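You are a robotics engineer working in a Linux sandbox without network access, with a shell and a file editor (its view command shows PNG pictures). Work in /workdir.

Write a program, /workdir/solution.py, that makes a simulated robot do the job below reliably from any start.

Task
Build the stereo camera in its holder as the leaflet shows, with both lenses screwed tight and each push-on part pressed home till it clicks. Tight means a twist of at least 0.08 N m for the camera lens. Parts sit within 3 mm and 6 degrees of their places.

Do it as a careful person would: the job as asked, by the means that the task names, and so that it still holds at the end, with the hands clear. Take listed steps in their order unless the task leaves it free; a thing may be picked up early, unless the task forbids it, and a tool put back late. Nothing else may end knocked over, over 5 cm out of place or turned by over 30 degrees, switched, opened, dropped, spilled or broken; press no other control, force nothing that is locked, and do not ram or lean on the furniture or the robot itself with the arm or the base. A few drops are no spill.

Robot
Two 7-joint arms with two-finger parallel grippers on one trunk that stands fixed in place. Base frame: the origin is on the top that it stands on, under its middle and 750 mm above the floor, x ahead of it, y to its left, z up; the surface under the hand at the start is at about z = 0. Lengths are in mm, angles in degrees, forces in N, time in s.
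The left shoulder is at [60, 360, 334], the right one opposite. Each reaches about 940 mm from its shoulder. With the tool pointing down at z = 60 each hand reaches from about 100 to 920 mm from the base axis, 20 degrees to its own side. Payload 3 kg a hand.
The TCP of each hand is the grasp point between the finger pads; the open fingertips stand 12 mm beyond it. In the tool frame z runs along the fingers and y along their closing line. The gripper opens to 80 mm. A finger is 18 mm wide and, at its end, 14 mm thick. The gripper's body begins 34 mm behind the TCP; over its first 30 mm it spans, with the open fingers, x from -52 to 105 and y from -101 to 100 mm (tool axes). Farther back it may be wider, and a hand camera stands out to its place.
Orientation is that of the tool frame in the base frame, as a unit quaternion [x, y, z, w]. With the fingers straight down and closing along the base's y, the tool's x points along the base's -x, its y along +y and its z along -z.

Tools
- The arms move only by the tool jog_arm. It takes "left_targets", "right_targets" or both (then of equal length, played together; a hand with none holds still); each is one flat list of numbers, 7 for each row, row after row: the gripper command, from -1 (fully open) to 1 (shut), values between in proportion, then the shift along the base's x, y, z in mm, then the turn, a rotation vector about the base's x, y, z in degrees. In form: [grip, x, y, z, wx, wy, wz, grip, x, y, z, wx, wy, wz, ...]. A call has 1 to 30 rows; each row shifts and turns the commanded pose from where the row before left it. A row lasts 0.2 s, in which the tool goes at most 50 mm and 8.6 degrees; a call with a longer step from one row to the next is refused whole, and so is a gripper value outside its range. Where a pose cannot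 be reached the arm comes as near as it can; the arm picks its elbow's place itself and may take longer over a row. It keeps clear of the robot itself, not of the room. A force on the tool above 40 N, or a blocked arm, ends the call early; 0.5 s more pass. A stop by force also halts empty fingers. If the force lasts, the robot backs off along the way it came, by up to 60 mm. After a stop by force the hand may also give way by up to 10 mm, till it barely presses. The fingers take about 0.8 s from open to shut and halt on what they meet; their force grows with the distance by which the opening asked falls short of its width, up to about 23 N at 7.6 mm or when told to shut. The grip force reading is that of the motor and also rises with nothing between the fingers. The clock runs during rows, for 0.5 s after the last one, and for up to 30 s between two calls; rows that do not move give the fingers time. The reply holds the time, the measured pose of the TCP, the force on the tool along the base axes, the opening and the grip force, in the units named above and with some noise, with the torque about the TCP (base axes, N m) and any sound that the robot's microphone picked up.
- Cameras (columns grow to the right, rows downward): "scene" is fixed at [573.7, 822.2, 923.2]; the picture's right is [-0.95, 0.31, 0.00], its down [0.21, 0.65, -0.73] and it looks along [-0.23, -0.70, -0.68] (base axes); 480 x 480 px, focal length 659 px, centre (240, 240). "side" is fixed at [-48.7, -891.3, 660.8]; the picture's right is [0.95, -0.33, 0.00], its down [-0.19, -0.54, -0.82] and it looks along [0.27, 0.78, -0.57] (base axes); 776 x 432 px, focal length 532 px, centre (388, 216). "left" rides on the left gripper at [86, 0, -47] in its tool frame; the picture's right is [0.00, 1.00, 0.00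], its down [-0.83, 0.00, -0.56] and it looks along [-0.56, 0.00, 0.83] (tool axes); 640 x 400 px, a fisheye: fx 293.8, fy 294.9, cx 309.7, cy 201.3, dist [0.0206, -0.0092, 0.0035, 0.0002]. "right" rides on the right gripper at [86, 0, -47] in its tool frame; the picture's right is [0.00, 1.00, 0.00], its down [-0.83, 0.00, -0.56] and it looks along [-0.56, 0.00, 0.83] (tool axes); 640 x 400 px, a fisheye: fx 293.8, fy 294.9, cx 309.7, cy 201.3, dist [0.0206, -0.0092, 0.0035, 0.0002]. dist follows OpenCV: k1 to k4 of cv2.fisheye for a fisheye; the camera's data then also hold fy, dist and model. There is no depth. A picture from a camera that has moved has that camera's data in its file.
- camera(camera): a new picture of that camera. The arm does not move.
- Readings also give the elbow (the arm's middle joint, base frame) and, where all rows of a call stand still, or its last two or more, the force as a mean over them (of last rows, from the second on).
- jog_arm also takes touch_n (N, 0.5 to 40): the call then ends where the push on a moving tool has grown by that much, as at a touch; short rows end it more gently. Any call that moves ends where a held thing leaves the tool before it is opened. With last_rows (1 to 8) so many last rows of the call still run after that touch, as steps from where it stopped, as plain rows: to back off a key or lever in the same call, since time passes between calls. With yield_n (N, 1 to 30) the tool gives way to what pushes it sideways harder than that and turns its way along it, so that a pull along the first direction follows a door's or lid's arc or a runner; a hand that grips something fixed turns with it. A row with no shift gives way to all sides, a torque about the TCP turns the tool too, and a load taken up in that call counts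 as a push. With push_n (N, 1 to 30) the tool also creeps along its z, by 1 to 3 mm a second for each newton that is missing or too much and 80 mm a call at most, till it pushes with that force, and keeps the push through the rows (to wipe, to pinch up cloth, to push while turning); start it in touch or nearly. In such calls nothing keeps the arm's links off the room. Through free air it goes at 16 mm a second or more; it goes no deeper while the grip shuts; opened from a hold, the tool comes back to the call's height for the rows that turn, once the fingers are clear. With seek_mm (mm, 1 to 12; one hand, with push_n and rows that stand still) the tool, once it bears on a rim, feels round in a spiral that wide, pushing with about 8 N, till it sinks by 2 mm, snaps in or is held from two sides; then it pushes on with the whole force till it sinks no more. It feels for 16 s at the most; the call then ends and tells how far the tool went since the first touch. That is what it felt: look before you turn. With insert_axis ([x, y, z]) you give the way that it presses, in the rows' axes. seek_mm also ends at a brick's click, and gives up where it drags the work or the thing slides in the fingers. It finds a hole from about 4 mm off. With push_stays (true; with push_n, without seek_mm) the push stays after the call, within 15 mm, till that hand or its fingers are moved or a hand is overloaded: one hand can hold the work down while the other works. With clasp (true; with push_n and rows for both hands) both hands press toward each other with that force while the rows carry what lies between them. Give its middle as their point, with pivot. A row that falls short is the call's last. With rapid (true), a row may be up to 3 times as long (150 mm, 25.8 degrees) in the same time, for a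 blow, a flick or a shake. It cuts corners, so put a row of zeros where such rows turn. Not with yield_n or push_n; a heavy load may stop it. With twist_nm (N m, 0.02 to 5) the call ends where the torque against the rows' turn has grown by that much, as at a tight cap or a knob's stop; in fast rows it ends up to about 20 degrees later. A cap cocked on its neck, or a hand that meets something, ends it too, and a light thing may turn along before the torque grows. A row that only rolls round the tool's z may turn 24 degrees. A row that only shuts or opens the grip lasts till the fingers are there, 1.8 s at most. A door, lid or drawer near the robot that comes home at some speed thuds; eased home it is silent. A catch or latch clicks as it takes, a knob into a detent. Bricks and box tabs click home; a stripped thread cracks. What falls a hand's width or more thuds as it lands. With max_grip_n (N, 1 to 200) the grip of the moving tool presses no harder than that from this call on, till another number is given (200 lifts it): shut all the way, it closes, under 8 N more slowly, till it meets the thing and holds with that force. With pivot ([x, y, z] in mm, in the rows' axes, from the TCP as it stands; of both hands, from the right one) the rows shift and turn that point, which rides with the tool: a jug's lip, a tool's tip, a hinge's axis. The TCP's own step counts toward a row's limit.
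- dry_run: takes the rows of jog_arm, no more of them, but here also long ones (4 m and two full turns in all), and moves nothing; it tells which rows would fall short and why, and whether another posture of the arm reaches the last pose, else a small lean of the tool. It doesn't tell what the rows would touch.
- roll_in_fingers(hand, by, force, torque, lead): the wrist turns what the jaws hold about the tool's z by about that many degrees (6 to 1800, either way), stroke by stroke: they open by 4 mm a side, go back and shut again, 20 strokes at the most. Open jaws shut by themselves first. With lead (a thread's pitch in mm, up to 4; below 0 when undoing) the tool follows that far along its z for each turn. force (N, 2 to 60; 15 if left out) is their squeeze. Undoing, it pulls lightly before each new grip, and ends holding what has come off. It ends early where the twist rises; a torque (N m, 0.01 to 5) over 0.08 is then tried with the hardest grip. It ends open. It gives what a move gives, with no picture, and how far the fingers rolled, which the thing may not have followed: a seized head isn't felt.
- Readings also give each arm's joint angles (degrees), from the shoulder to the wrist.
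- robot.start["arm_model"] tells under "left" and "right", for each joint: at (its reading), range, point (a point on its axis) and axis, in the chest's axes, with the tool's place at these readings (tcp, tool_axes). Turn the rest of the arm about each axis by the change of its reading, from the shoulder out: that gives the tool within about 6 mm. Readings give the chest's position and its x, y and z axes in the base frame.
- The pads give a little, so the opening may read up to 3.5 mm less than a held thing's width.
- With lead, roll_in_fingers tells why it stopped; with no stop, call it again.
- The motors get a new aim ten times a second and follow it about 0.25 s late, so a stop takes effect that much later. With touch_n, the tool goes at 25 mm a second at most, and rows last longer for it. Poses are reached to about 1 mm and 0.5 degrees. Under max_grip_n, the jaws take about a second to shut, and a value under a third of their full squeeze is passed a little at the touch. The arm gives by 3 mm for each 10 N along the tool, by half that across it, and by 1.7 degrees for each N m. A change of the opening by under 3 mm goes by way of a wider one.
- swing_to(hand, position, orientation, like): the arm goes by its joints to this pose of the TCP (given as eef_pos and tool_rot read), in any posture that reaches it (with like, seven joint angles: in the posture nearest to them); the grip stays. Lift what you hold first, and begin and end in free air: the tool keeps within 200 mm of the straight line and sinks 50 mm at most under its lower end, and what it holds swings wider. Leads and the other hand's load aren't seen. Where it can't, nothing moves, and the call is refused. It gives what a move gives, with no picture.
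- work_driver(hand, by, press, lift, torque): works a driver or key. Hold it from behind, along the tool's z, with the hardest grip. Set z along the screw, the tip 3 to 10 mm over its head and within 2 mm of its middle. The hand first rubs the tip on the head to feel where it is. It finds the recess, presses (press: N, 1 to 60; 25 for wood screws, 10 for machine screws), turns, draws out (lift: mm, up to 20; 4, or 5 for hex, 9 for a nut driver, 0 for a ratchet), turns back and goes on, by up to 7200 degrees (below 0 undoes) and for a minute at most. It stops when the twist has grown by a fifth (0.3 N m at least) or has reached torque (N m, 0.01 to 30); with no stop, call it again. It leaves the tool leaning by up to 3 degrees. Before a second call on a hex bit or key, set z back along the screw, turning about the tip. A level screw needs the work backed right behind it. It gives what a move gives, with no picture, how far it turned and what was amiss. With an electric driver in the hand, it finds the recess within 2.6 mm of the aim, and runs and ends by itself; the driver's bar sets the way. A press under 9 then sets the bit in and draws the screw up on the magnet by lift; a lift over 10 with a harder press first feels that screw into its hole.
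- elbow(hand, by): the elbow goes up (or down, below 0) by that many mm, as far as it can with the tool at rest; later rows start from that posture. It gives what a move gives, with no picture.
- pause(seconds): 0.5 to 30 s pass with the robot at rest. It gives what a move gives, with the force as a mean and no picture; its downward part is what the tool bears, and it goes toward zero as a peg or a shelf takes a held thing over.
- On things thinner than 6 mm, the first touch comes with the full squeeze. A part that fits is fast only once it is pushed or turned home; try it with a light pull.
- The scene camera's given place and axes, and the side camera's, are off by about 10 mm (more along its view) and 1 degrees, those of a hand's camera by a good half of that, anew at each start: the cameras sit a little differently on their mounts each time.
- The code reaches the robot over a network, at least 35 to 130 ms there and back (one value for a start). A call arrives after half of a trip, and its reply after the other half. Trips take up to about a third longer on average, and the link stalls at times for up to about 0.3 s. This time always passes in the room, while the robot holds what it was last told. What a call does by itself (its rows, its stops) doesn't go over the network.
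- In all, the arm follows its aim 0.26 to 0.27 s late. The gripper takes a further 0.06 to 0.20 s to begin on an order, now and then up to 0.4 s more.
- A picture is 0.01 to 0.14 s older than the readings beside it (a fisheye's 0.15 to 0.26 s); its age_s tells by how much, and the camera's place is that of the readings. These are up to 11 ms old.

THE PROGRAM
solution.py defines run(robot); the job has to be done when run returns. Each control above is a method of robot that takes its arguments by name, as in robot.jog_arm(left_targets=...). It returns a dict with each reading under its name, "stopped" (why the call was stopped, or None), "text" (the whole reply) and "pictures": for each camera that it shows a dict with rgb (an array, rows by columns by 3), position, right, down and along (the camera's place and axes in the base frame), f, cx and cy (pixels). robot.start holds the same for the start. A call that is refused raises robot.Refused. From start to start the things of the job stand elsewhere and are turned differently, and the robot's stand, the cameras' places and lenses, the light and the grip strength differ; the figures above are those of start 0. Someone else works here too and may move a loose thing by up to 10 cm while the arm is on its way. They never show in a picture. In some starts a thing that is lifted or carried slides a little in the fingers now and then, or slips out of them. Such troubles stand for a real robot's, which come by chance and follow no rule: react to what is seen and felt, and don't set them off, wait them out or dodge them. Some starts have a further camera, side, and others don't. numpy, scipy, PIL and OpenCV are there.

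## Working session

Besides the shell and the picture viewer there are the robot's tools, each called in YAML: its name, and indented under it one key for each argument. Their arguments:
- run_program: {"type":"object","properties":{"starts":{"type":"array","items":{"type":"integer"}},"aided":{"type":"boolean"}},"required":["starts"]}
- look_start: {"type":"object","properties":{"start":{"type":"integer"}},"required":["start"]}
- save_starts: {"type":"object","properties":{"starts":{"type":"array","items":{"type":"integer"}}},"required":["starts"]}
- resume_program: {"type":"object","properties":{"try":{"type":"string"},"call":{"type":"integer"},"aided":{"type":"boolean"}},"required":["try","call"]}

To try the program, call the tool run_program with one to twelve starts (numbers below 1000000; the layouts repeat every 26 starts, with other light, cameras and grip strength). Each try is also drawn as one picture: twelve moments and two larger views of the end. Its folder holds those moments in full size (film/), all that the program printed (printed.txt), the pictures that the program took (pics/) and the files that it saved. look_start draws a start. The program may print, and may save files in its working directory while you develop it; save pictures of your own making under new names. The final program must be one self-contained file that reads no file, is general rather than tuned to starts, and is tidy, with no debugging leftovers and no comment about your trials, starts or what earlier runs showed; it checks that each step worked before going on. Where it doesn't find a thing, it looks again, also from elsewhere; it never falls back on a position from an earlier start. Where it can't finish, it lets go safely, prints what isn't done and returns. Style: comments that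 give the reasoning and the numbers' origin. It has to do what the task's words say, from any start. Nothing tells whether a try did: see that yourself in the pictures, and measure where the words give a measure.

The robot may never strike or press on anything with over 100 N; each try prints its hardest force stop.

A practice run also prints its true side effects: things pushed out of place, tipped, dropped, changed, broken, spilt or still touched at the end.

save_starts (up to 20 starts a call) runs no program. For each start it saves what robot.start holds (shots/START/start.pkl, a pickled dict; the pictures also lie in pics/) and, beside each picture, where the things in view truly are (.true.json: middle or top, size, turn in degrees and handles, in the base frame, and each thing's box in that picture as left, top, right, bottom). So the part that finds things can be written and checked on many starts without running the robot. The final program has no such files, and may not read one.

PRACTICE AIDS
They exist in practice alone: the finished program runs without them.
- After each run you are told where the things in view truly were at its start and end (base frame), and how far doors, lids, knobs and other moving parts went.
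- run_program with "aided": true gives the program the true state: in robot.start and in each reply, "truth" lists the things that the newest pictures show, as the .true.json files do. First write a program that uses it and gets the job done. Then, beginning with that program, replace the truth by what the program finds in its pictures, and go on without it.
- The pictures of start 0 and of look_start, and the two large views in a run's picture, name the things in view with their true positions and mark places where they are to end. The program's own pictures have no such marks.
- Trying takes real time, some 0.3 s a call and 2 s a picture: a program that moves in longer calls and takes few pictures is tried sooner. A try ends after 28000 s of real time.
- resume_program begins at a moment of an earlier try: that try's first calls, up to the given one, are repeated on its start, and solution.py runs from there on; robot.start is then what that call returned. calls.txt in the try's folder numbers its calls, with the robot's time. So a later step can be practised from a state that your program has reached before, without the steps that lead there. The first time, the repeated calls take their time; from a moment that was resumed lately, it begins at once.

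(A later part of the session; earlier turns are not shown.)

```bash
cd /workdir; cat src/70_survey.py src/72_search.py
```

```text
# ---------------------------------------------------------------------------------------------
# Looking the bench over
# ---------------------------------------------------------------------------------------------

# The order of search: plain things first, so that they can rule out look-alikes at their places.
SEARCH_ORDER = (PROCESSOR, SENSOR, PROJECTOR, HOOD, SINK, MOUNT, LENS, LAMP, MARKER)
SURE = 0.3                  # real parts reach a quality of 0.4 to 0.9, stray spots 0.25
# TCP places for the left hand, mirrored for the right; a zigzag, so one view shows what the fingers hide in another.
VIEWS = ((330, 470), (440, 280), (330, 90))
MORE_VIEWS = ((440, 520), (340, 280), (430, 30), (220, 60))
BIG_THINGS = (PLAN_X > 100) & (PLAN_X < 520)        # between the robot and the leaflets
VIEW_HEIGHT = 310.0         # over the leaflets
# Yaw and tip of the close views that calibrate a camera; the second set is added if the first isn't enough.
CALIBRATION_ANGLES = (((-65, 0), (0, 30), (65, 0), (0, -10)), ((-40, 25), (40, 25), (85, 15), (-85, 15)))


def any_at(things, kind, place):
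    return any(t.kind is kind and np.linalg.norm((t.place - place)[:3, 3]) < 8 for t in things)


class Bench:
    """What is known of the table, and the moves that both hands need."""

    def __init__(self, robot):
        self.hands = [Hand(robot, "left"), Hand(robot, "right")]
        self.holder, self.rack, self.things = None, None, []
        self.lost = []          # things whose place is only the last one known
        self.phantoms = []      # things seen from high up that a close look didn't bear out
        self.first_sight = None     # the first shots from high up, and the things as they stood then
        # Until the leaflets have been seen, anything may be as high as they are.
        self.walls = np.full(PLAN_X.shape, 270, np.float32)

    def seats(self, step):
        return [self.holder.place @ pose(x, y, step.z) for x, y in step.seats]

    def empty_seats(self, step):
        return [seat for seat in self.seats(step) if not any_at([t for t in self.things if not t.astray], step.kind, seat)]

    def loose(self, *kinds):
        return [t for t in self.things if not t.seated and (t.kind in kinds or not kinds)]

    def lose(self, thing):
        self.things.remove(thing)
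        self.lost.append(thing)
        thing.seated, thing.astray, thing.held = False, True, None

    def relief(self, *without, finished=False):
        """The relief without these things; `finished` adds the camera as it will be."""
        solids = [(t.kind.shape, t.place) for t in [self.holder] + self.things if t and t not in without]
        solids += [(step.kind.shape, seat) for step in STEPS[:-1] if finished for seat in self.seats(step)]
        return Relief(self.walls, solids + [(POLE, pose())] + ([self.rack] if self.rack else []))

    def screens(self, thing):
        """The other things that may hide some of this one."""
        return [(t.kind.shape, t.place) for t in self.things + [self.holder]
                if t is not thing and t.held is None and apart(t.place, thing.place) < 120 + t.kind.size[0] / 2]

    def way(self, hand, goal, load=None, finder=route):
        return finder(hand, hand.tool, goal, self.relief(load), moving_points(hand, load))

    def travel(self, hand, goal, load=None, then=()):
        """Takes a hand to a pose, after sending the other one out of the way. Where its present posture
        would leave that pose or those in `then` out of reach, it starts afresh from its rest."""
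        self.make_way_for(hand)
        for way in self.way(hand, goal, load, low_routes) if load else [self.way(hand, goal)]:
            if not (then or load) or hand.could_follow(way, then):
                return hand.follow(way)
            say('way refused, peak %.0f' % max(t[2, 3] for t in way))  #DBG
        self.park(hand, load)
        hand.follow(self.way(hand, goal, load))

    def park(self, hand, load=None):
        """Takes a hand to its rest, with the elbow on top: work near a column winds the arm up, and it
        doesn't unwind by itself."""
        rest = hand.tool_at(hand.rest_joints)
        if np.linalg.norm((hand.tool - rest)[:3, 3]) > 20:
            hand.follow(self.way(hand, rest, load))
        if abs(hand.joints - hand.rest_joints).max() > 20 and not hand.swing(hand.rest_joints):
            self.unwind(hand, load)

    def unwind(self, hand, load=None):
        """Takes an arm to its rest by its joints, which works even with some of them at their ends."""
        for attempt in range(6):
            ways = joint_routes(hand, hand.rest_joints, self.relief(load), moving_points(hand, load))[attempt:]
            if ways and all(hand.swing(joints) for joints in ways[0]):
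                return
        raise Trouble(f"the {hand.name} arm doesn't get back to its rest")

    def retreat(self, hand, load=None):
        """Parks a hand whose arm has been stopped or has fallen short, by one way or another."""
        for outward, up in ((0, 40), (60, 100), (-40, 100)):
            with contextlib.suppress(Trouble):      # as far as it gets may be far enough
                if hand.tool[2, 3] < VIEW_HEIGHT + 100:
                    hand.follow([shifted(hand.tool, *pose(rz=hand.polar(hand.tool)[1])[:2, 0] * x, up) for x in (0, outward)], 25)
            for way_home in (self.park, self.unwind):
                with contextlib.suppress(Trouble):
                    return way_home(hand, load)
        raise Trouble(f"the {hand.name} arm doesn't get back to its rest")

    def park_both(self):
        for hand in self.hands:
            self.park(hand)

    def make_way_for(self, hand):
        self.park(self.hands[hand is self.hands[0]])

    def overview(self, views):
        shots = []
        for hand in self.hands:
            for x, y in views:
                hand.aim_opening(4)     # nearly shut fingers hide least
                self.travel(hand, tool_down(x, y * hand.side, VIEW_HEIGHT, 0, 34))     # the camera looks straight down
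                shots.append(hand.look())
        return shots

    def vacant(self):
        """The cells where the middle of a loose part could be: on the bare table or in the rack."""
        taken = ~np.isin(self.relief().grown[1], (0, RACK_HEIGHT))
        for x, y in COLUMNS:
            taken |= np.hypot(PLAN_X - x, PLAN_Y - y) < 80
        return ~taken & (PLAN_X > 10)

    def find_big_things(self, shots):
        """Finds the holder, the cover and the leaflets. Each is fitted in one shot, so this works even
        before the cameras are calibrated."""
        holders, covers = (finds(shots, kind, BIG_THINGS, 2, 1) for kind in (HOLDER, COVER))
        if holders and covers and min(holders[0][0], covers[0][0]) > SURE:
            self.holder, self.things = Thing(HOLDER, holders[0][1]), [Thing(COVER, covers[0][1])]
            self.walls = leaflet_walls(shots, covers[0][1])
        return self.holder

    def take_stock(self, shots, earlier):
        """Finds the small parts that stand as supplied, by preference those that stood there earlier."""
        # Glare can wash a colour out in the steepest view, so what is missing is then sought in each view alone.
        for coloured in [shots] + [[shot] for shot in shots]:
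            for kind in SEARCH_ORDER:
                count = self.missing().count(kind)
                found = finds(shots, kind, self.vacant(), count + 6, coloured=coloured) if count else []
                for quality, place in sorted(found, key=lambda find: not any_at(earlier, kind, find[1])):
                    crowded = any(apart(place, t.place) < 0.45 * (kind.size[1] + t.kind.size[1]) for t in self.things)
                    doubted = any_at(self.phantoms, kind, place)
                    if count and quality > SURE + 0.1 * (coloured is not shots) and not crowded and not doubted:
                        self.things.append(Thing(kind, place))
                        count -= 1

    def missing(self):
        counted = [t.kind for t in self.things + self.lost]
        return [step.kind for step in STEPS for _ in range(len(step.seats) - counted.count(step.kind))]

    def find_loose_parts(self, shots):
        """Finds all loose things afresh. What isn't seen standing as supplied counts as lost."""
        for thing in [t for t in self.things if t.astray]:
            self.lose(thing)
        earlier = self.things
        for more in ((), MORE_VIEWS):
            shots += self.overview(more)
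            self.things = [t for t in earlier if not t.as_supplied]
            if COVER in self.missing():
                found = finds(shots, COVER, BIG_THINGS, 2)
                self.things += [Thing(COVER, place) for quality, place in found[:1] if quality > SURE]
            self.take_stock(shots, earlier)
            if not self.missing():
                break
        for kind in self.missing():
            gone = [t.place for t in earlier if t.kind is kind and not any_at(self.things + self.lost, kind, t.place)]
            self.lost.append(Thing(kind, (gone + [self.holder.place])[0], astray=True))

    def look_from(self, hand, tool):
        """A shot from that pose of the tool, in a list that is empty if the arm doesn't get there."""
        self.make_way_for(hand)
        hand.aim_opening(4)
        if hand.could_follow(self.way(hand, tool)):
            try:
                self.travel(hand, tool)
                return [hand.look()]
            except Trouble:
                self.retreat(hand)
        return []

    def calibrate(self, hand, far_shots):
        """Looks at the holder with the hand turned and tipped several ways, and so finds the camera's seat.
        Returns the holder's place."""
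        relief, points = self.relief(), hand_points(4)
        shots = [min(far_shots, key=lambda shot: apart(shot.camera, self.holder.place))]
        for angles in CALIBRATION_ANGLES:
            for yaw, tip in angles:
                views = []
                for along in range(-140, 141, 20):
                    distance, bearing = hand.polar(self.holder.place @ pose(x=along))[:2]
                    tool = hand.from_polar(distance, bearing, 130, yaw, tip)
                    skin_there = carry(tool, points)
                    if relief.room(skin_there) == MARGINS[-1]:
                        views.append((strain(hand, tool) + crowding(skin_there) + abs(along) / 100, along, tool))
                tries = (self.look_from(hand, tool) for cost, _, tool in sorted(views)[:6] if cost < math.inf)
                shots += next(filter(None, tries), [])
            holder = calibrate_on_holder(shots, self.holder.place)
            if holder is not None:
                return holder
        raise Trouble(f"the {hand.name} camera's pictures of the holder don't agree")

    def get_bearings(self, shots):
        """Finds the holder exactly, and calibrates both cameras on it."""
        if not self.find_big_things(shots) and not self.find_big_things(shots + self.overview(MORE_VIEWS)):
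            raise Trouble("the holder and the cover aren't both to be seen")
        # A shoulder bulges out across its arm's direction. Where the other hand has to work beside it,
        # the arm rests pointing sideways, so that the bulge is out of the way.
        for hand in self.hands:
            if hand.polar(self.holder.place)[0] < 300:
                hand.rest_bearing = 90.0
        holders = [self.calibrate(hand, [s for s in shots if s.mount is hand.mount]) for hand in self.hands[::-1]]
        if apart(*holders) > 3:
            raise Trouble("the two hands see the holder at different places")
        self.holder.place = pose(*np.mean(holders, axis=0)[:2, 3], rz=np.mean([yaw_of(place) for place in holders]))

    def survey(self):
        """Brings what is known up to date; returns the shots from high up."""
        for hand in self.hands:     # straight up first: a hand may start beside a leaflet
            hand.follow([shifted(hand.tool, z=max(0.0, 380 - hand.tool[2, 3]))])
        shots = self.overview(VIEWS)
        if not self.rack:
            self.get_bearings(shots)
        self.find_loose_parts(shots)
        if not self.rack:
            if any(t.kind is COVER or t.kind.stands_at for t in self.lost):
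                self.lost = []
                raise Trouble("the cover, the lenses and the markers aren't all to be seen")
            self.walls, self.rack = leaflet_walls(shots, self.loose(COVER)[0].place), rack_under(self.things)
            if not self.lost:
                self.first_sight = shots, [copy.copy(thing) for thing in self.things + [self.holder]]
        return shots
# ---------------------------------------------------------------------------------------------
# Looking for what is lost
# ---------------------------------------------------------------------------------------------

def peaks(points, scores, spacing, most):
    """The points with the highest scores, at least that far apart."""
    found = []
    while len(found) < most and scores.max() > 0.1:
        found.append(points[np.unravel_index(scores.argmax(), scores.shape)])
        say('peak', found[-1], '%.2f' % scores.max())  #DBG
        scores[np.linalg.norm((points - found[-1])[..., :2], axis=-1) < spacing] = 0
    return found


class Search:
    """Finds a lost thing by its colour from high up, and then how it lies by its edges from close by."""

    def __init__(self, bench):
        self.bench = bench

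    def blobs(self, shots, kind, points):
        return blob_scores(shots, kind, points, self.bench.things + [self.bench.holder], self.bench.walls)

    def likely_spots(self, thing, shots):
        """Where its colour shows now and didn't at first. It may have rolled anywhere, but hardly far."""
        bench, kind = self.bench, thing.kind
        surface = bench.relief().grown[0]
        points = np.dstack([PLAN_X, PLAN_Y, np.where(surface < 90, surface, 0) + min(kind.size) / 2])[::2, ::2]
        near = np.exp(-(np.linalg.norm(points[..., :2] - thing.place[:2, 3], axis=-1) / 250) ** 2)
        scores = self.blobs(shots, kind, points)
        if bench.first_sight:
            scores -= blob_scores(bench.first_sight[0], kind, points, bench.first_sight[1], bench.walls)
        free = bench.walls[::2, ::2] < 5
        return peaks(points, scores * free * (1 + near) / 2, 45, 4) + peaks(points, near * free, 45, 1)

    def close_looks(self, spot, distance):
        """Three shots of a spot, from directions as far apart as the arms can manage."""
        relief, points, views, shots = self.bench.relief(), hand_points(4), [], []
        for hand, yaw, tip, back in itertools.product(self.bench.hands, range(0, 360, 20), (-15, 0, 20, 40), (0, 60)):
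            tool = tool_down(*spot, yaw, tip) @ pose(z=-distance - back)
            skin_there, sight = carry(tool, points), (tool @ CAMERA_IN_TOOL)[:3, 3] - spot
            cost = strain(hand, tool) + crowding(skin_there) + back / 30
            if cost < math.inf and relief.room(skin_there - (0, 0, 10)) >= MARGINS[3]:
                hidden = relief.room(spot + np.linspace(0.15, 1, 30)[:, None] * sight) == 0
                views.append((cost + 4 * hidden, hand, tool, sight / np.linalg.norm(sight)))

        def worth(view):
            sights = [shot.camera[:3, 3] - spot for shot in shots]
            return view[0] + sum(6 * math.exp(-4 * np.sum((view[3] - s / np.linalg.norm(s)) ** 2)) for s in sights)

        for _ in range(min(12, len(views))):
            if len(shots) < 3:
                views.sort(key=worth)
                shots += self.bench.look_from(*views.pop(0)[1:3])
        return shots

    def guesses(self, shots, kind, spot):
        """Lists of poses that the middle of a part near that spot may have."""
        if kind is COVER:       # too long to lie any way but nearly flat
            for raised in (0, 15, 30):
                for _, place in finds(shots, kind, around(pose(*spot), 150), 1, raised=raised):
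                    yield [place @ kind.middle @ pose(rx=roll, ry=pitch) for roll in range(-30, 31, 10) for pitch in range(-12, 13, 3)]
            return
        points = np.mgrid[-45:46:3, -45:46:3, 4:100:3].reshape(3, 31, -1).transpose(1, 2, 0) + (*spot[:2], 0)
        above = points[..., 2] > self.bench.relief().grown[0][cells(points)] - 4
        for middle in peaks(points, above * self.blobs(shots, kind, points), 20, 2) + [spot]:
            yield [shifted(attitude, *middle) for attitude in attitudes(kind)]

    def examine(self, thing, spot, laid=False):
        """Looks closely at a spot; tells whether the lost thing is there, and if so enters it.
        If a hand has laid it there, which end is which is better known from that than from its looks."""
        bench, kind = self.bench, thing.kind
        shots = self.close_looks(spot, 70 + kind.size[0] / 2.5)
        screens = bench.screens(Thing(kind, pose(*spot))) + [bench.rack] * bool(bench.rack)
        relief = bench.relief()
        for guesses in self.guesses(shots, kind, spot) if len(shots) > 1 else ():
            place, share, lead = fit_freely(shots, kind, guesses, screens)
            say('EXAMINE', kind.name, len(shots), (place @ pose(z=kind.size[2] / 2))[:3, 3], 'tilt %.0f low %.1f share %.2f lead %d' % (tilt_of(place), kind.shape.lowest(place), share, lead))  #DBG
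            rests = kind.shape.lowest(place) > -4 and relief.rise(carry(place, np.vstack(list(kind.shape.hulls()))), 8) > -4
            if share > 0.68 and lead > 60 and rests and bench.walls[cells(place[:3, 3])] < 40:
                if laid and kind is PROJECTOR and abs(place[2, 2]) < 0.5 and place[:3, 2] @ thing.place[:3, 2] < -0.5:
                    place = place @ pose(z=kind.size[2] - 1, rx=180)
                self.enter(thing, place)
                return True
        return False

    def enter(self, thing, place):
        """Takes a found thing on the books: as seated, as standing ready, or as astray."""
        bench, kind, step = self.bench, thing.kind, STEP_OF[thing.kind]
        if kind in (SINK, HOOD) and tilt_of(place) > 90:        # these are the same either way up
            place = place @ pose(z=kind.size[2], rx=180)
        low, bare = kind.shape.lowest(place), bench.walls[cells(place[:3, 3])] == 0
        thing.place, thing.astray = shifted(place, z=-low * (bare and low < 3)), True
        # What lies at its seat is seated, unless it still has to click.
        seats = bench.empty_seats(step) if thing.fast or not step.clicks else []
        for seat in seats if tilt_of(place) < 5 else ():
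            square = kind.round or abs(wrap(yaw_of(place) - yaw_of(seat), 180)) < 5
            if square and apart(place, seat) < 2.5 and -6 < (place - seat)[2, 3] < 2:
                thing.place, thing.seated, thing.astray = seat, True, False
        for z in {0, kind.stands_at} if thing.astray and bare and tilt_of(place) < 5 else ():
            if abs(low - z) < 3:
                thing.place, thing.astray = pose(*place[:2, 3], z, rz=yaw_of(place)), False
        thing.fast &= thing.seated
        bench.lost.remove(thing)
        bench.things.append(thing)
        say('FOUND', kind.name, 'seated' if thing.seated else 'astray' if thing.astray else 'ready')  #DBG

    def find_lost(self, shots):
        for thing in list(self.bench.lost):
            if not any(self.examine(thing, spot) for spot in self.likely_spots(thing, shots)):
                raise Trouble(f"the {thing.kind.name} isn't to be found")
```

```bash
cd /workdir; cat src/75_plan.py src/77_rescue.py
```

```text
# ---------------------------------------------------------------------------------------------
# Choosing a hand and a grasp for each part
# ---------------------------------------------------------------------------------------------

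TIPS = (0, 15, -15, 30, -30, 40, 48, 55)    # a tipped hand reaches places near a column; beyond these it meets the table
HOVER = 45.0                # a part is looked at from this far above its grasp
PICK_GAPS, RELEASE_GAPS = (16, 8), (10, 6)  # by how much the fingers are wider than the part; the wider if there is room
ROOM_COST = dict(zip(MARGINS, (5.0, 2.0, 0.8, 0.3, 0.0)))
EASY, AWKWARD = 3.0, 7.0    # costs of a leg: below the first nothing better is sought, above the second a detour is
DETOUR = 5.0                # the cost of putting a part down on its way


@dataclass(frozen=True, eq=False)
class Grasp:
    cost: float
    tool: np.ndarray        # the tool's pose in the part's frame
    width: float            # of the part, between the fingers
    hold: tuple             # grasps with the same hold differ only by a turn of a round part
    askew: bool             # not square to the part's sides: good enough only to take it out of a corner


def finger_corner(tip):
    """How far a finger's lowest corner, which is 12 beyond the TCP and 9 to its side, lies under the TCP."""
    return 12 * math.cos(math.radians(tip)) + 9 * math.sin(math.radians(abs(tip)))


def fouls(kind, tool):
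    """Whether the hand's body would be inside the part, with the tool at that pose in the part's frame."""
    half = np.divide(kind.size, 2)
    return (abs(carry(shifted(tool, z=-half[2]), HAND_SKIN)) < half + 2).all(1).any()


@functools.cache
def grasps(kind):
    found = []
    shifts = (0, 20, -20, 40, -40) if kind is COVER else (0, 4, -4) if kind is MARKER else (0, 8, -8)
    for tip, shift, yaw in itertools.product(TIPS, shifts, range(-180, 180, 90 if kind is COVER else 15)):
        skew = 0 if kind.round else abs(wrap(yaw, 90))
        width = kind.size[abs(wrap(yaw, 180)) < 45] / math.cos(math.radians(skew)) + 18 * math.tan(math.radians(skew))
        usual = max(kind.grip, 2.5 + finger_corner(tip))        # the fingers stay 2.5 above the part's underside
        for height in (usual, kind.shallow + finger_corner(tip)) if width < 64 and skew < 40 else ():
            tool = pose(rz=0 if kind.round else yaw) @ tool_down(shift, 0, height, 0, tip)
            if not fouls(kind, tool):
                cost = (tip / 30) ** 2 + 1.5 * abs(shift) / shifts[1] + 1.2 * (height > usual) + skew / 5
                found.append(Grasp(cost, pose(rz=yaw if kind.round else 0) @ tool, width,
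                                   (tip, shift, height, kind.round or yaw), skew > 0))
    return found


@dataclass(eq=False)
class Stance:
    """A way for one hand to stand around a part that rests at `place`."""
    cost: float
    hand: Hand
    place: np.ndarray
    grasp: Grasp
    opening: float
    reachable: bool = None

    @property
    def tool(self):
        return self.place @ self.grasp.tool

    @property
    def leeway(self):
        """Down to the stance, 3 mm round it and up again: what the arm must be able to do there."""
        return [shifted(self.tool, *shift) for shift in ((3, 0, 0), (0, 3, 0), (-3, 0, 0), (0, -3, 0), (0, 0, HOVER))]


def stances(hands, relief, choice, place, gaps, hover=HOVER):
    """Those grasps that have room and are within reach, both at the part and `hover` above it; cheapest first."""
    found = []
    for grasp in choice:
        tool = place @ grasp.tool
        strains = {hand: max(strain(hand, tool), strain(hand, shifted(tool, z=hover))) for hand in hands}
        for gap in gaps if min(strains.values()) < math.inf else ():
            points = carry(tool, hand_points(grasp.width + gap))
            room = relief.room(points) if grasp.width + gap < 80 else 0
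            if room:
                cost = grasp.cost + crowding(points) + ROOM_COST[room] + (gaps[0] - gap) / 8
                found += [Stance(cost + more, hand, place, grasp, grasp.width + gap)
                          for hand, more in strains.items() if cost + more < math.inf]
            if room >= MARGINS[2]:
                break
    return sorted(found, key=lambda stance: stance.cost)


def legs(picks, puts):
    """(cost, pick, put) for each way to carry a part without a new grasp, cheapest first."""
    by_hold = {}
    for put in puts:
        by_hold.setdefault((put.hand, put.grasp.hold), []).append(put)
    return sorted(((pick.cost + put.cost, pick, put) for pick in picks
                   for put in by_hold.get((pick.hand, pick.grasp.hold), ())), key=lambda leg: leg[0])


def spare_places(kind, relief, keep_clear, count=12):
    """Places on the bare table, in easy reach of both arms if there are such, where a part can wait."""
    clear = cv2.distanceTransform((relief.grown[0] == 0).astype(np.uint8), cv2.DIST_L2, 5) * CELL - kind.size[1] / 2
    score = np.where((clear > 12) & (PLAN_X > 90) & (abs(PLAN_Y) < 380), np.minimum(clear, 50), -np.inf)
    for x, y in COLUMNS:
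        distance = np.hypot(PLAN_X - x, PLAN_Y - y)
        score -= np.where(distance < 150, np.inf, np.maximum(0, 320 - distance) / 4 + np.maximum(0, distance - 680) / 4)
    for place in keep_clear:
        score[around(place, 170)] = -np.inf
    places = []
    while len(places) < count and score.max() > -np.inf:
        at = np.unravel_index(score.argmax(), score.shape)
        places.append(pose(PLAN_X[at], PLAN_Y[at]))
        score[around(places[-1], 55)] = -np.inf
    return places


class Planner:
    """A plan is (cost, pick, put) or, by way of a spare place, (cost, pick, put, pick, put)."""
    NO_PLAN = (math.inf,)

    def __init__(self, bench):
        self.bench = bench

    def picks(self, thing, choice, *without, finished=False):
        relief = self.bench.relief(thing, *without, finished=finished)
        found = stances(self.bench.hands, relief, choice, thing.place, PICK_GAPS)
        top = shifted(thing.place, z=thing.kind.size[2])[:3, 3]
        for stance in found:        # a tall neighbour may hide the part from the hovering camera
            sight = np.linspace(top, (shifted(stance.tool, z=HOVER) @ CAMERA_IN_TOOL)[:3, 3], 30)
            stance.cost += 3 * (relief.room(sight) == 0)
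        return sorted(found, key=lambda stance: stance.cost)

    def puts(self, kind, choice, seat):
        square = [grasp for grasp in choice if not grasp.askew]
        return stances(self.bench.hands, self.bench.relief(), square, seat, RELEASE_GAPS, STEP_OF[kind].entry + HEADROOM)

    def reachable(self, stance):
        """My own model of the arm is rough near its limits, so the robot has the last word."""
        if stance.reachable is None:
            self.bench.park_both()
            stance.reachable = stance.hand.could_follow(self.bench.way(stance.hand, shifted(stance.tool, z=HOVER)), stance.leeway)
        return stance.reachable

    def first_reachable(self, plans):
        return next((plan for plan in plans if all(self.reachable(stance) for stance in plan[1:])), self.NO_PLAN)

    def best_holds(self, found, count=5):
        """The cheapest reachable stances, one for each hold."""
        best = {}
        for stance in found[:150]:
            if len(best) < count and (stance.hand, stance.grasp.hold) not in best and self.reachable(stance):
                best[stance.hand, stance.grasp.hold] = stance
        return list(best.values())

    def detour(self, thing, picks, puts, keep_clear=(), finished=False):
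        kind, relief, plans = thing.kind, self.bench.relief(thing, finished=finished), []
        picks, puts = self.best_holds(picks), self.best_holds(puts)
        if not picks or not puts:
            return self.NO_PLAN
        holds = {stance.grasp.hold for stance in picks + puts}
        choice = [grasp for grasp in grasps(kind) if grasp.hold in holds]
        if kind is MARKER:      # it can't stand on its stem, but it can wait in another of the cover's holes
            places = [seat for seat in self.bench.empty_seats(STEP_OF[kind]) if apart(seat, puts[0].place) > 1]
        else:
            places = [spot @ pose(rz=yaw_of(puts[0].place) + turn) for spot in spare_places(kind, relief, keep_clear)
                      for turn in ((0,) if kind.round else (0, 30, -30, 60, -60))]
            places = [place for place in places if relief.room(carry(shifted(place, z=2), kind.shape.points)) >= MARGINS[3]]
        for place in places:
            there = stances(self.bench.hands, relief, choice, place, PICK_GAPS[:1])
            plans += [(a[0] + b[0] + DETOUR, *a[1:], *b[1:]) for a in legs(picks, there)[:8] for b in legs(there, puts)[:8]]
        return self.first_reachable(sorted(plans, key=lambda plan: plan[0]))

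    def aside(self, thing, keep_clear=()):
        """A plan that takes a part to a spare place, from where it can be fitted when its turn comes."""
        kind = thing.kind
        puts = self.puts(kind, grasps(kind), self.bench.seats(STEP_OF[kind])[0])
        return self.detour(thing, self.picks(thing, grasps(kind)), puts, keep_clear, finished=True)

    def unblock(self, thing, picks=None):
        """A loose neighbour that leaves no room for the hand at this part, and the plan that takes it away.
        `picks` gives the stances at the part as they would be without some things."""
        picks = picks or functools.partial(self.picks, thing, grasps(thing.kind))
        near = sorted((t for t in self.bench.loose() if t is not thing and t.as_supplied and not t.kind.stands_at
                       and apart(t.place, thing.place) < 150 + t.kind.size[0] / 2), key=lambda t: apart(t.place, thing.place))
        for group in [group for count in (1, 2, 3) for group in itertools.combinations(near[:4], count)]:
            if self.best_holds(picks(*group), 1):
                for blocker in group:
                    plan = self.aside(blocker, [thing.place])
                    if plan is not self.NO_PLAN:
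                        return blocker, plan
        return thing, self.NO_PLAN

    def room_ahead(self):
        """A move that frees a part which the camera, once it has grown, would shut in; None if none is needed."""
        for thing in self.bench.loose(LAMP, HOOD):
            if not self.best_holds(self.picks(thing, grasps(thing.kind), *self.bench.loose(), finished=True), 1):
                mover, plan = thing, self.aside(thing)
                if plan is self.NO_PLAN:
                    mover, plan = self.unblock(thing)
                if plan is not self.NO_PLAN:
                    return mover, plan
        return None

    def next_move(self, kind, seats):
        """The part that is to move next, so that one of these seats gets filled, and its plan."""
        for choice in ([grasp for grasp in grasps(kind) if grasp.cost <= 1], grasps(kind)):
            # The hardest seat first, while its neighbours are still empty.
            puts = max((self.puts(kind, choice, seat) for seat in seats), key=lambda found: found[0].cost if found else math.inf)
            picks = {thing: self.picks(thing, choice) for thing in self.bench.loose(kind)}
            plan = self.first_reachable(legs([pick for found in picks.values() for pick in found], puts))
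            if plan[0] < EASY:
                break
        if plan[0] > (1000 if kind is LENS else AWKWARD):       # a lens stands none too well on its thread
            plan = min([plan] + [self.detour(thing, found, puts) for thing, found in picks.items()], key=lambda p: p[0])
        if plan is not self.NO_PLAN:
            return next(thing for thing in picks if thing.place is plan[1].place), plan
        for thing, found in picks.items():
            if not self.best_holds(found, 1):
                blocker, plan = self.unblock(thing)
                if plan is not self.NO_PLAN:
                    return blocker, plan
        raise Trouble(f"no hand can bring the {kind.name} to its seat")

    def screwing_stance(self, lens):
        """An upright stance at the lens, and the widest stroke (clockwise from it) that the arm can make."""
        upright = [grasp for grasp in grasps(LENS) if grasp.cost == 0]
        found = stances(self.bench.hands, self.bench.relief(lens), upright, lens.place, (16,))
        costs = {(stance.hand, round(stance.hand.polar(stance.tool)[3])): stance.cost for stance in found}
        self.bench.park_both()
        for stroke in (120, 90, 60, 30):
            options = []
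            for stance in found:
                hand, yaw = stance.hand, round(stance.hand.polar(stance.tool)[3])
                options.append((max(costs.get((hand, yaw - turn), math.inf) for turn in range(0, stroke + 1, 15)), stance))
            for cost, stance in sorted(options, key=lambda option: option[0]):
                turned = [stance.tool @ pose(rz=turn) for turn in (0, -8, stroke / 2, stroke + 8, stroke / 2, 0)]
                if cost < math.inf and stance.hand.could_follow(self.bench.way(stance.hand, shifted(stance.tool, z=HOVER)), turned):
                    return stance, stroke
        raise Trouble("no hand can turn the camera lens")
# ---------------------------------------------------------------------------------------------
# Standing a fallen part up again
# ---------------------------------------------------------------------------------------------

# A hand near the table tips from about -35 to 55 degrees: just enough for a quarter turn of what it holds.
FALLEN_TIPS = (0, 15, -15, -25, -30, -35, 30, 40, 46, 52)
PAD = np.array([(-7.0, -5.0), (7.0, 10.0)])         # corners (x, z) in the tool frame, 2 mm inside the pad's edges


def levelled(kind, place):
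    """For each way that level fingers can close on a part's flanks: its pose once the pads have squared it,
    the spin (0 or 90) that brings its y axis across these flanks, and their slant before that."""
    if kind.round:
        level = math.degrees(math.atan2(place[2, 1], place[2, 0]))
        alike = [(level + spin, 0) for spin in range(0, 360, 30 if abs(place[2, 2]) > 0.9 else 180)]
    else:
        alike = itertools.product((0, 180), (0, 90))        # a half turn changes nothing in a part's looks
    middle = (place @ kind.middle)[:3, 3]
    for turn, spin in alike:
        across = (place @ pose(rz=turn + spin))[:3, 1]
        slant, axis = math.degrees(math.asin(np.clip(across[2], -1, 1))), np.cross(across, (0, 0, 1))
        if abs(slant) < 28:
            squared = pose(*middle, *(-slant * axis / np.linalg.norm(axis))) @ pose(*-middle)
            yield squared @ place @ pose(rz=turn), spin, abs(slant)


def fallen_grasps(kind, place, spin, slant):
    """Grasps of a levelled part that clear the table and lay at least 5 mm of its flanks on the pads."""
    frame = place @ pose(rz=spin)
    length, width = kind.size[1::-1] if spin else kind.size[:2]
    heights = max(kind.shape.hulls(), key=lambda corners: corners[:, 0].max())[:, 2]        # of its widest solid
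    inset, reach = 4 if kind is MARKER else 1, 0 if kind.round else min(length / 2 - 2, 40)
    flank = np.mgrid[-reach:reach + 0.1:2, 0:1, heights.min() + inset:heights.max() - inset:1].reshape(3, -1).T
    under, found = pose(*(place @ kind.middle)[:2, 3], kind.shape.lowest(place), rz=yaw_of(frame)), []
    for tip in FALLEN_TIPS if width < 64 else ():
        tipped = under @ tool_down(0, 0, finger_corner(tip), 0, tip)
        flank_there = carry(inverse(tipped) @ frame, flank)[:, ::2]
        for along, up in itertools.product(range(-24, 25, 3), (1.6, 3, 5, 8, 12, 17, 23, 30)):
            shift = under[:3, :3] @ (along, 0, up)
            on_pad = flank_there - (shift @ tipped[:3, :3])[::2]
            on_pad = on_pad[((on_pad > PAD[0]) & (on_pad < PAD[1])).all(1)]
            contact = np.linalg.norm(np.ptp(on_pad, axis=0)) if len(on_pad) else 0
            tool = inverse(place) @ shifted(tipped, *shift)
            if contact >= 5 and not fouls(kind, tool):
                found.append(Grasp((tip / 30) ** 2 + (slant / 10) ** 2 + 20 / contact, tool, width, (tip, along, up, round(yaw_of(frame))), False))
    return found


def rough_grasps(kind, place):
    """Grasps from all round at a part's middle. It may turn in them, so they only serve to get it into the open."""
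    middle, found = (place @ pose(z=kind.size[2] / 2))[:3, 3], []
    corners = carry(place, np.vstack(list(kind.shape.hulls()))) - middle
    narrowest = min(range(180), key=lambda yaw: np.ptp(corners @ pose(rz=yaw)[:3, 1]))
    for yaw in range(narrowest, narrowest + 360, 15):
        across = corners @ pose(rz=yaw)[:3, 1]
        under = pose(*middle[:2], kind.shape.lowest(place), rz=yaw) @ pose(y=(across.max() + across.min()) / 2)
        for tip, along, up in itertools.product(FALLEN_TIPS, (0, 5, -5), (1.6, 5, 10, 17)) if np.ptp(across) < 64 else ():
            tool = under @ tool_down(along, 0, finger_corner(tip) + up, 0, tip)
            on_pad = carry(inverse(tool), middle)[::2]
            off = np.linalg.norm(on_pad - on_pad.clip(*PAD))
            if off < 2 and not fouls(kind, inverse(place) @ tool):
                cost = (tip / 30) ** 2 + abs(wrap(yaw - narrowest, 90)) / 10 + np.ptp(across) / 20 + abs(along) / 10 + off
                found.append(Grasp(cost, inverse(place) @ tool, np.ptp(across), (tip, along, up, yaw), True))
    return found


def on_table(kind, attitude):
    """A part in that attitude, resting on the table with its middle over the origin."""
    return shifted(attitude, *-(attitude @ kind.middle)[:2, 3], -kind.shape.lowest(attitude))


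def settled(kind, attitude):
    """How a part that is let go on the table in that attitude comes to rest: on its nearest face or side."""
    up = attitude[2, :3]
    sides = [up * (1, 1, 0) / (math.hypot(*up[:2]) + 1e-9)] if kind.round else [*np.eye(3)[:2], *-np.eye(3)[:2]]
    face = attitude[:3, :3] @ max([*sides, (0, 0, 1), (0, 0, -1)], key=up.dot)
    return on_table(kind, pose(0, 0, 0, *Rotation.align_vectors([(0, 0, 1)], [face])[0].as_rotvec(degrees=True)) @ attitude)


@dataclass(frozen=True, eq=False)
class Turn:
    """A grasp of the part as it lies at `start`, and the attitude in which it is to be let go."""
    cost: float
    grasp: Grasp
    start: np.ndarray
    end: np.ndarray


def thinned(options, key, each, most):
    """The cheapest of these (cost, ...), with only so many each of those that have the same key."""
    counts, kept = collections.Counter(), []
    for option in sorted(options, key=lambda option: option[0]):
        counts[key(*option[1:])] += 1
        if counts[key(*option[1:])] <= each:
            kept.append(option)
    return kept[:most]


class Rescue:
    """Plans the next leg for a thing that is astray."""

    def __init__(self, planner, thing):
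        self.planner, self.bench, self.thing, self.kind = planner, planner.bench, thing, thing.kind
        self.relief = self.bench.relief(thing)
        self.spots = spare_places(self.kind, self.relief, (), 16)
        # A marker can't be stood up anywhere but in its hole.
        self.holes = self.bench.empty_seats(STEP_OF[MARKER]) if self.kind is MARKER else []

    def holes_for(self, attitude):
        return self.holes if tilt_of(attitude) < 1 else []

    def possible(self, turns):
        """Those turns that leave the hand the right way up and over the table."""
        for turn in turns:
            tool = (self.holes_for(turn.end) + [pose()])[0] @ turn.end @ turn.grasp.tool
            if -46 < tip_of(tool) < 92 and (hand_points(0) @ tool[2, :3]).min() + tool[2, 3] > 3:
                yield replace(turn, cost=turn.cost + (tip_of(tool) / 45) ** 2)

    def turns(self, place):
        """The turns that stand a part up, or that lay it on its side if it is upside down.
        It may be let go at a slant, with its rim on the table, where it settles the right way by itself."""
        kind = self.kind
        if tilt_of(place) > 130:
            pitches = [(90, 0), (-90, 0)] + [(115, 2), (-115, 2)] * kind.round
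        else:
            pitches = [(0, 0)] + [(20, 3), (-20, 3)] * (kind.size[2] < 0.9 * kind.size[1] and kind is not COVER)
        ends = {(pitch, spin): on_table(kind, pose(ry=pitch) @ pose(rz=-spin)) for pitch, _ in pitches for spin in (0, 90)}
        return list(self.possible(Turn(cost, grasp, level, ends[pitch, spin]) for level, spin, slant in levelled(kind, place)
                                  for grasp in fallen_grasps(kind, level, spin, slant) for pitch, cost in pitches))

    @functools.cache
    def puts(self, hand, turn):
        """The stances in which a turn can end, cheapest first."""
        holes = self.holes_for(turn.end)
        places = [spot @ pose(rz=heading) @ turn.end for spot in holes or self.spots for heading in range(0, 360, 15 if holes else 30)]
        found = [put for place in places for put in stances([hand], self.relief, [turn.grasp], place, RELEASE_GAPS)
                 if holes or self.relief.room(carry(shifted(place, z=3), self.kind.shape.points)) >= MARGINS[3]]
        return sorted(found, key=lambda put: put.cost)

    def legs(self, turns, move=pose(), most_puts=None):
        """(cost, pick, put, turn) for the best of these turns, with the part that much moved from their start."""
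        picks = [(turn.cost + pick.cost, pick, turn) for turn in turns
                 for pick in stances(self.bench.hands, self.relief, [turn.grasp], move @ turn.start, PICK_GAPS)]
        picks = thinned(picks, lambda pick, turn: (pick.hand, turn.grasp.hold[::3], id(turn.end)), 2, 20)
        return [(cost + put.cost - turn.grasp.cost, pick, put, turn) for cost, pick, turn in picks
                for put in self.puts(pick.hand, turn)[:most_puts]]

    def best(self, plans):
        """The cheapest plan that is within reach; a few are tried for each pick."""
        return self.planner.first_reachable(thinned(plans, lambda pick, *_: pick, 6, 120))

    def by_way_of(self, turns):
        """The best plan that begins with one of these turns, and leaves the part well placed for the next."""
        sequels, onward, plans = {}, {}, []
        for cost, pick, put, turn in self.legs(turns):
            rest = settled(self.kind, turn.end)
            if tilt_of(rest) < 1 and self.kind is not MARKER:
                plans.append((cost + DETOUR, pick, put))
                continue
            if id(turn.end) not in sequels:
                options = [(t.cost + t.grasp.cost, t) for t in self.turns(rest)]
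                sequels[id(turn.end)] = [t for _, t in thinned(options, lambda t: (t.grasp.hold[::3], id(t.end)), 1, 16)]
            key = put.place.tobytes()
            if key not in onward:
                legs_there = self.legs(sequels[id(turn.end)], put.place @ inverse(turn.end), 2)
                onward[key] = thinned(legs_there, lambda *_: None, 3, 3)
            plans += [(cost + DETOUR + more + 3 * DETOUR * (tilt_of(rest) > 130), pick, put, *leg) for more, *leg, _ in onward[key]]
        return self.best(plans)

    def rough_picks(self, *without):
        relief = self.bench.relief(self.thing, *without)
        return stances(self.bench.hands, relief, rough_grasps(self.kind, self.thing.place), self.thing.place, PICK_GAPS)

    def next_move(self):
        """The part that is to move next, and its plan."""
        thing, kind, turns = self.thing, self.kind, self.turns(self.thing.place)
        upside_down = tilt_of(thing.place) > 130
        plan = self.by_way_of(turns) if upside_down else self.best(leg[:3] for leg in self.legs(turns, most_puts=6))
        if plan[0] > 2 * AWKWARD * (1 + upside_down):
            end = on_table(kind, thing.place)
            out = self.by_way_of(self.possible(Turn(0, grasp, thing.place, end) for grasp in rough_grasps(kind, thing.place)))
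            plan = min(plan, out, key=lambda option: option[0])
        if plan is Planner.NO_PLAN:
            thing, plan = self.planner.unblock(thing, self.rough_picks)
        if plan is Planner.NO_PLAN:
            raise Trouble(f"no hand can stand the fallen {kind.name} up")
        return thing, plan
```

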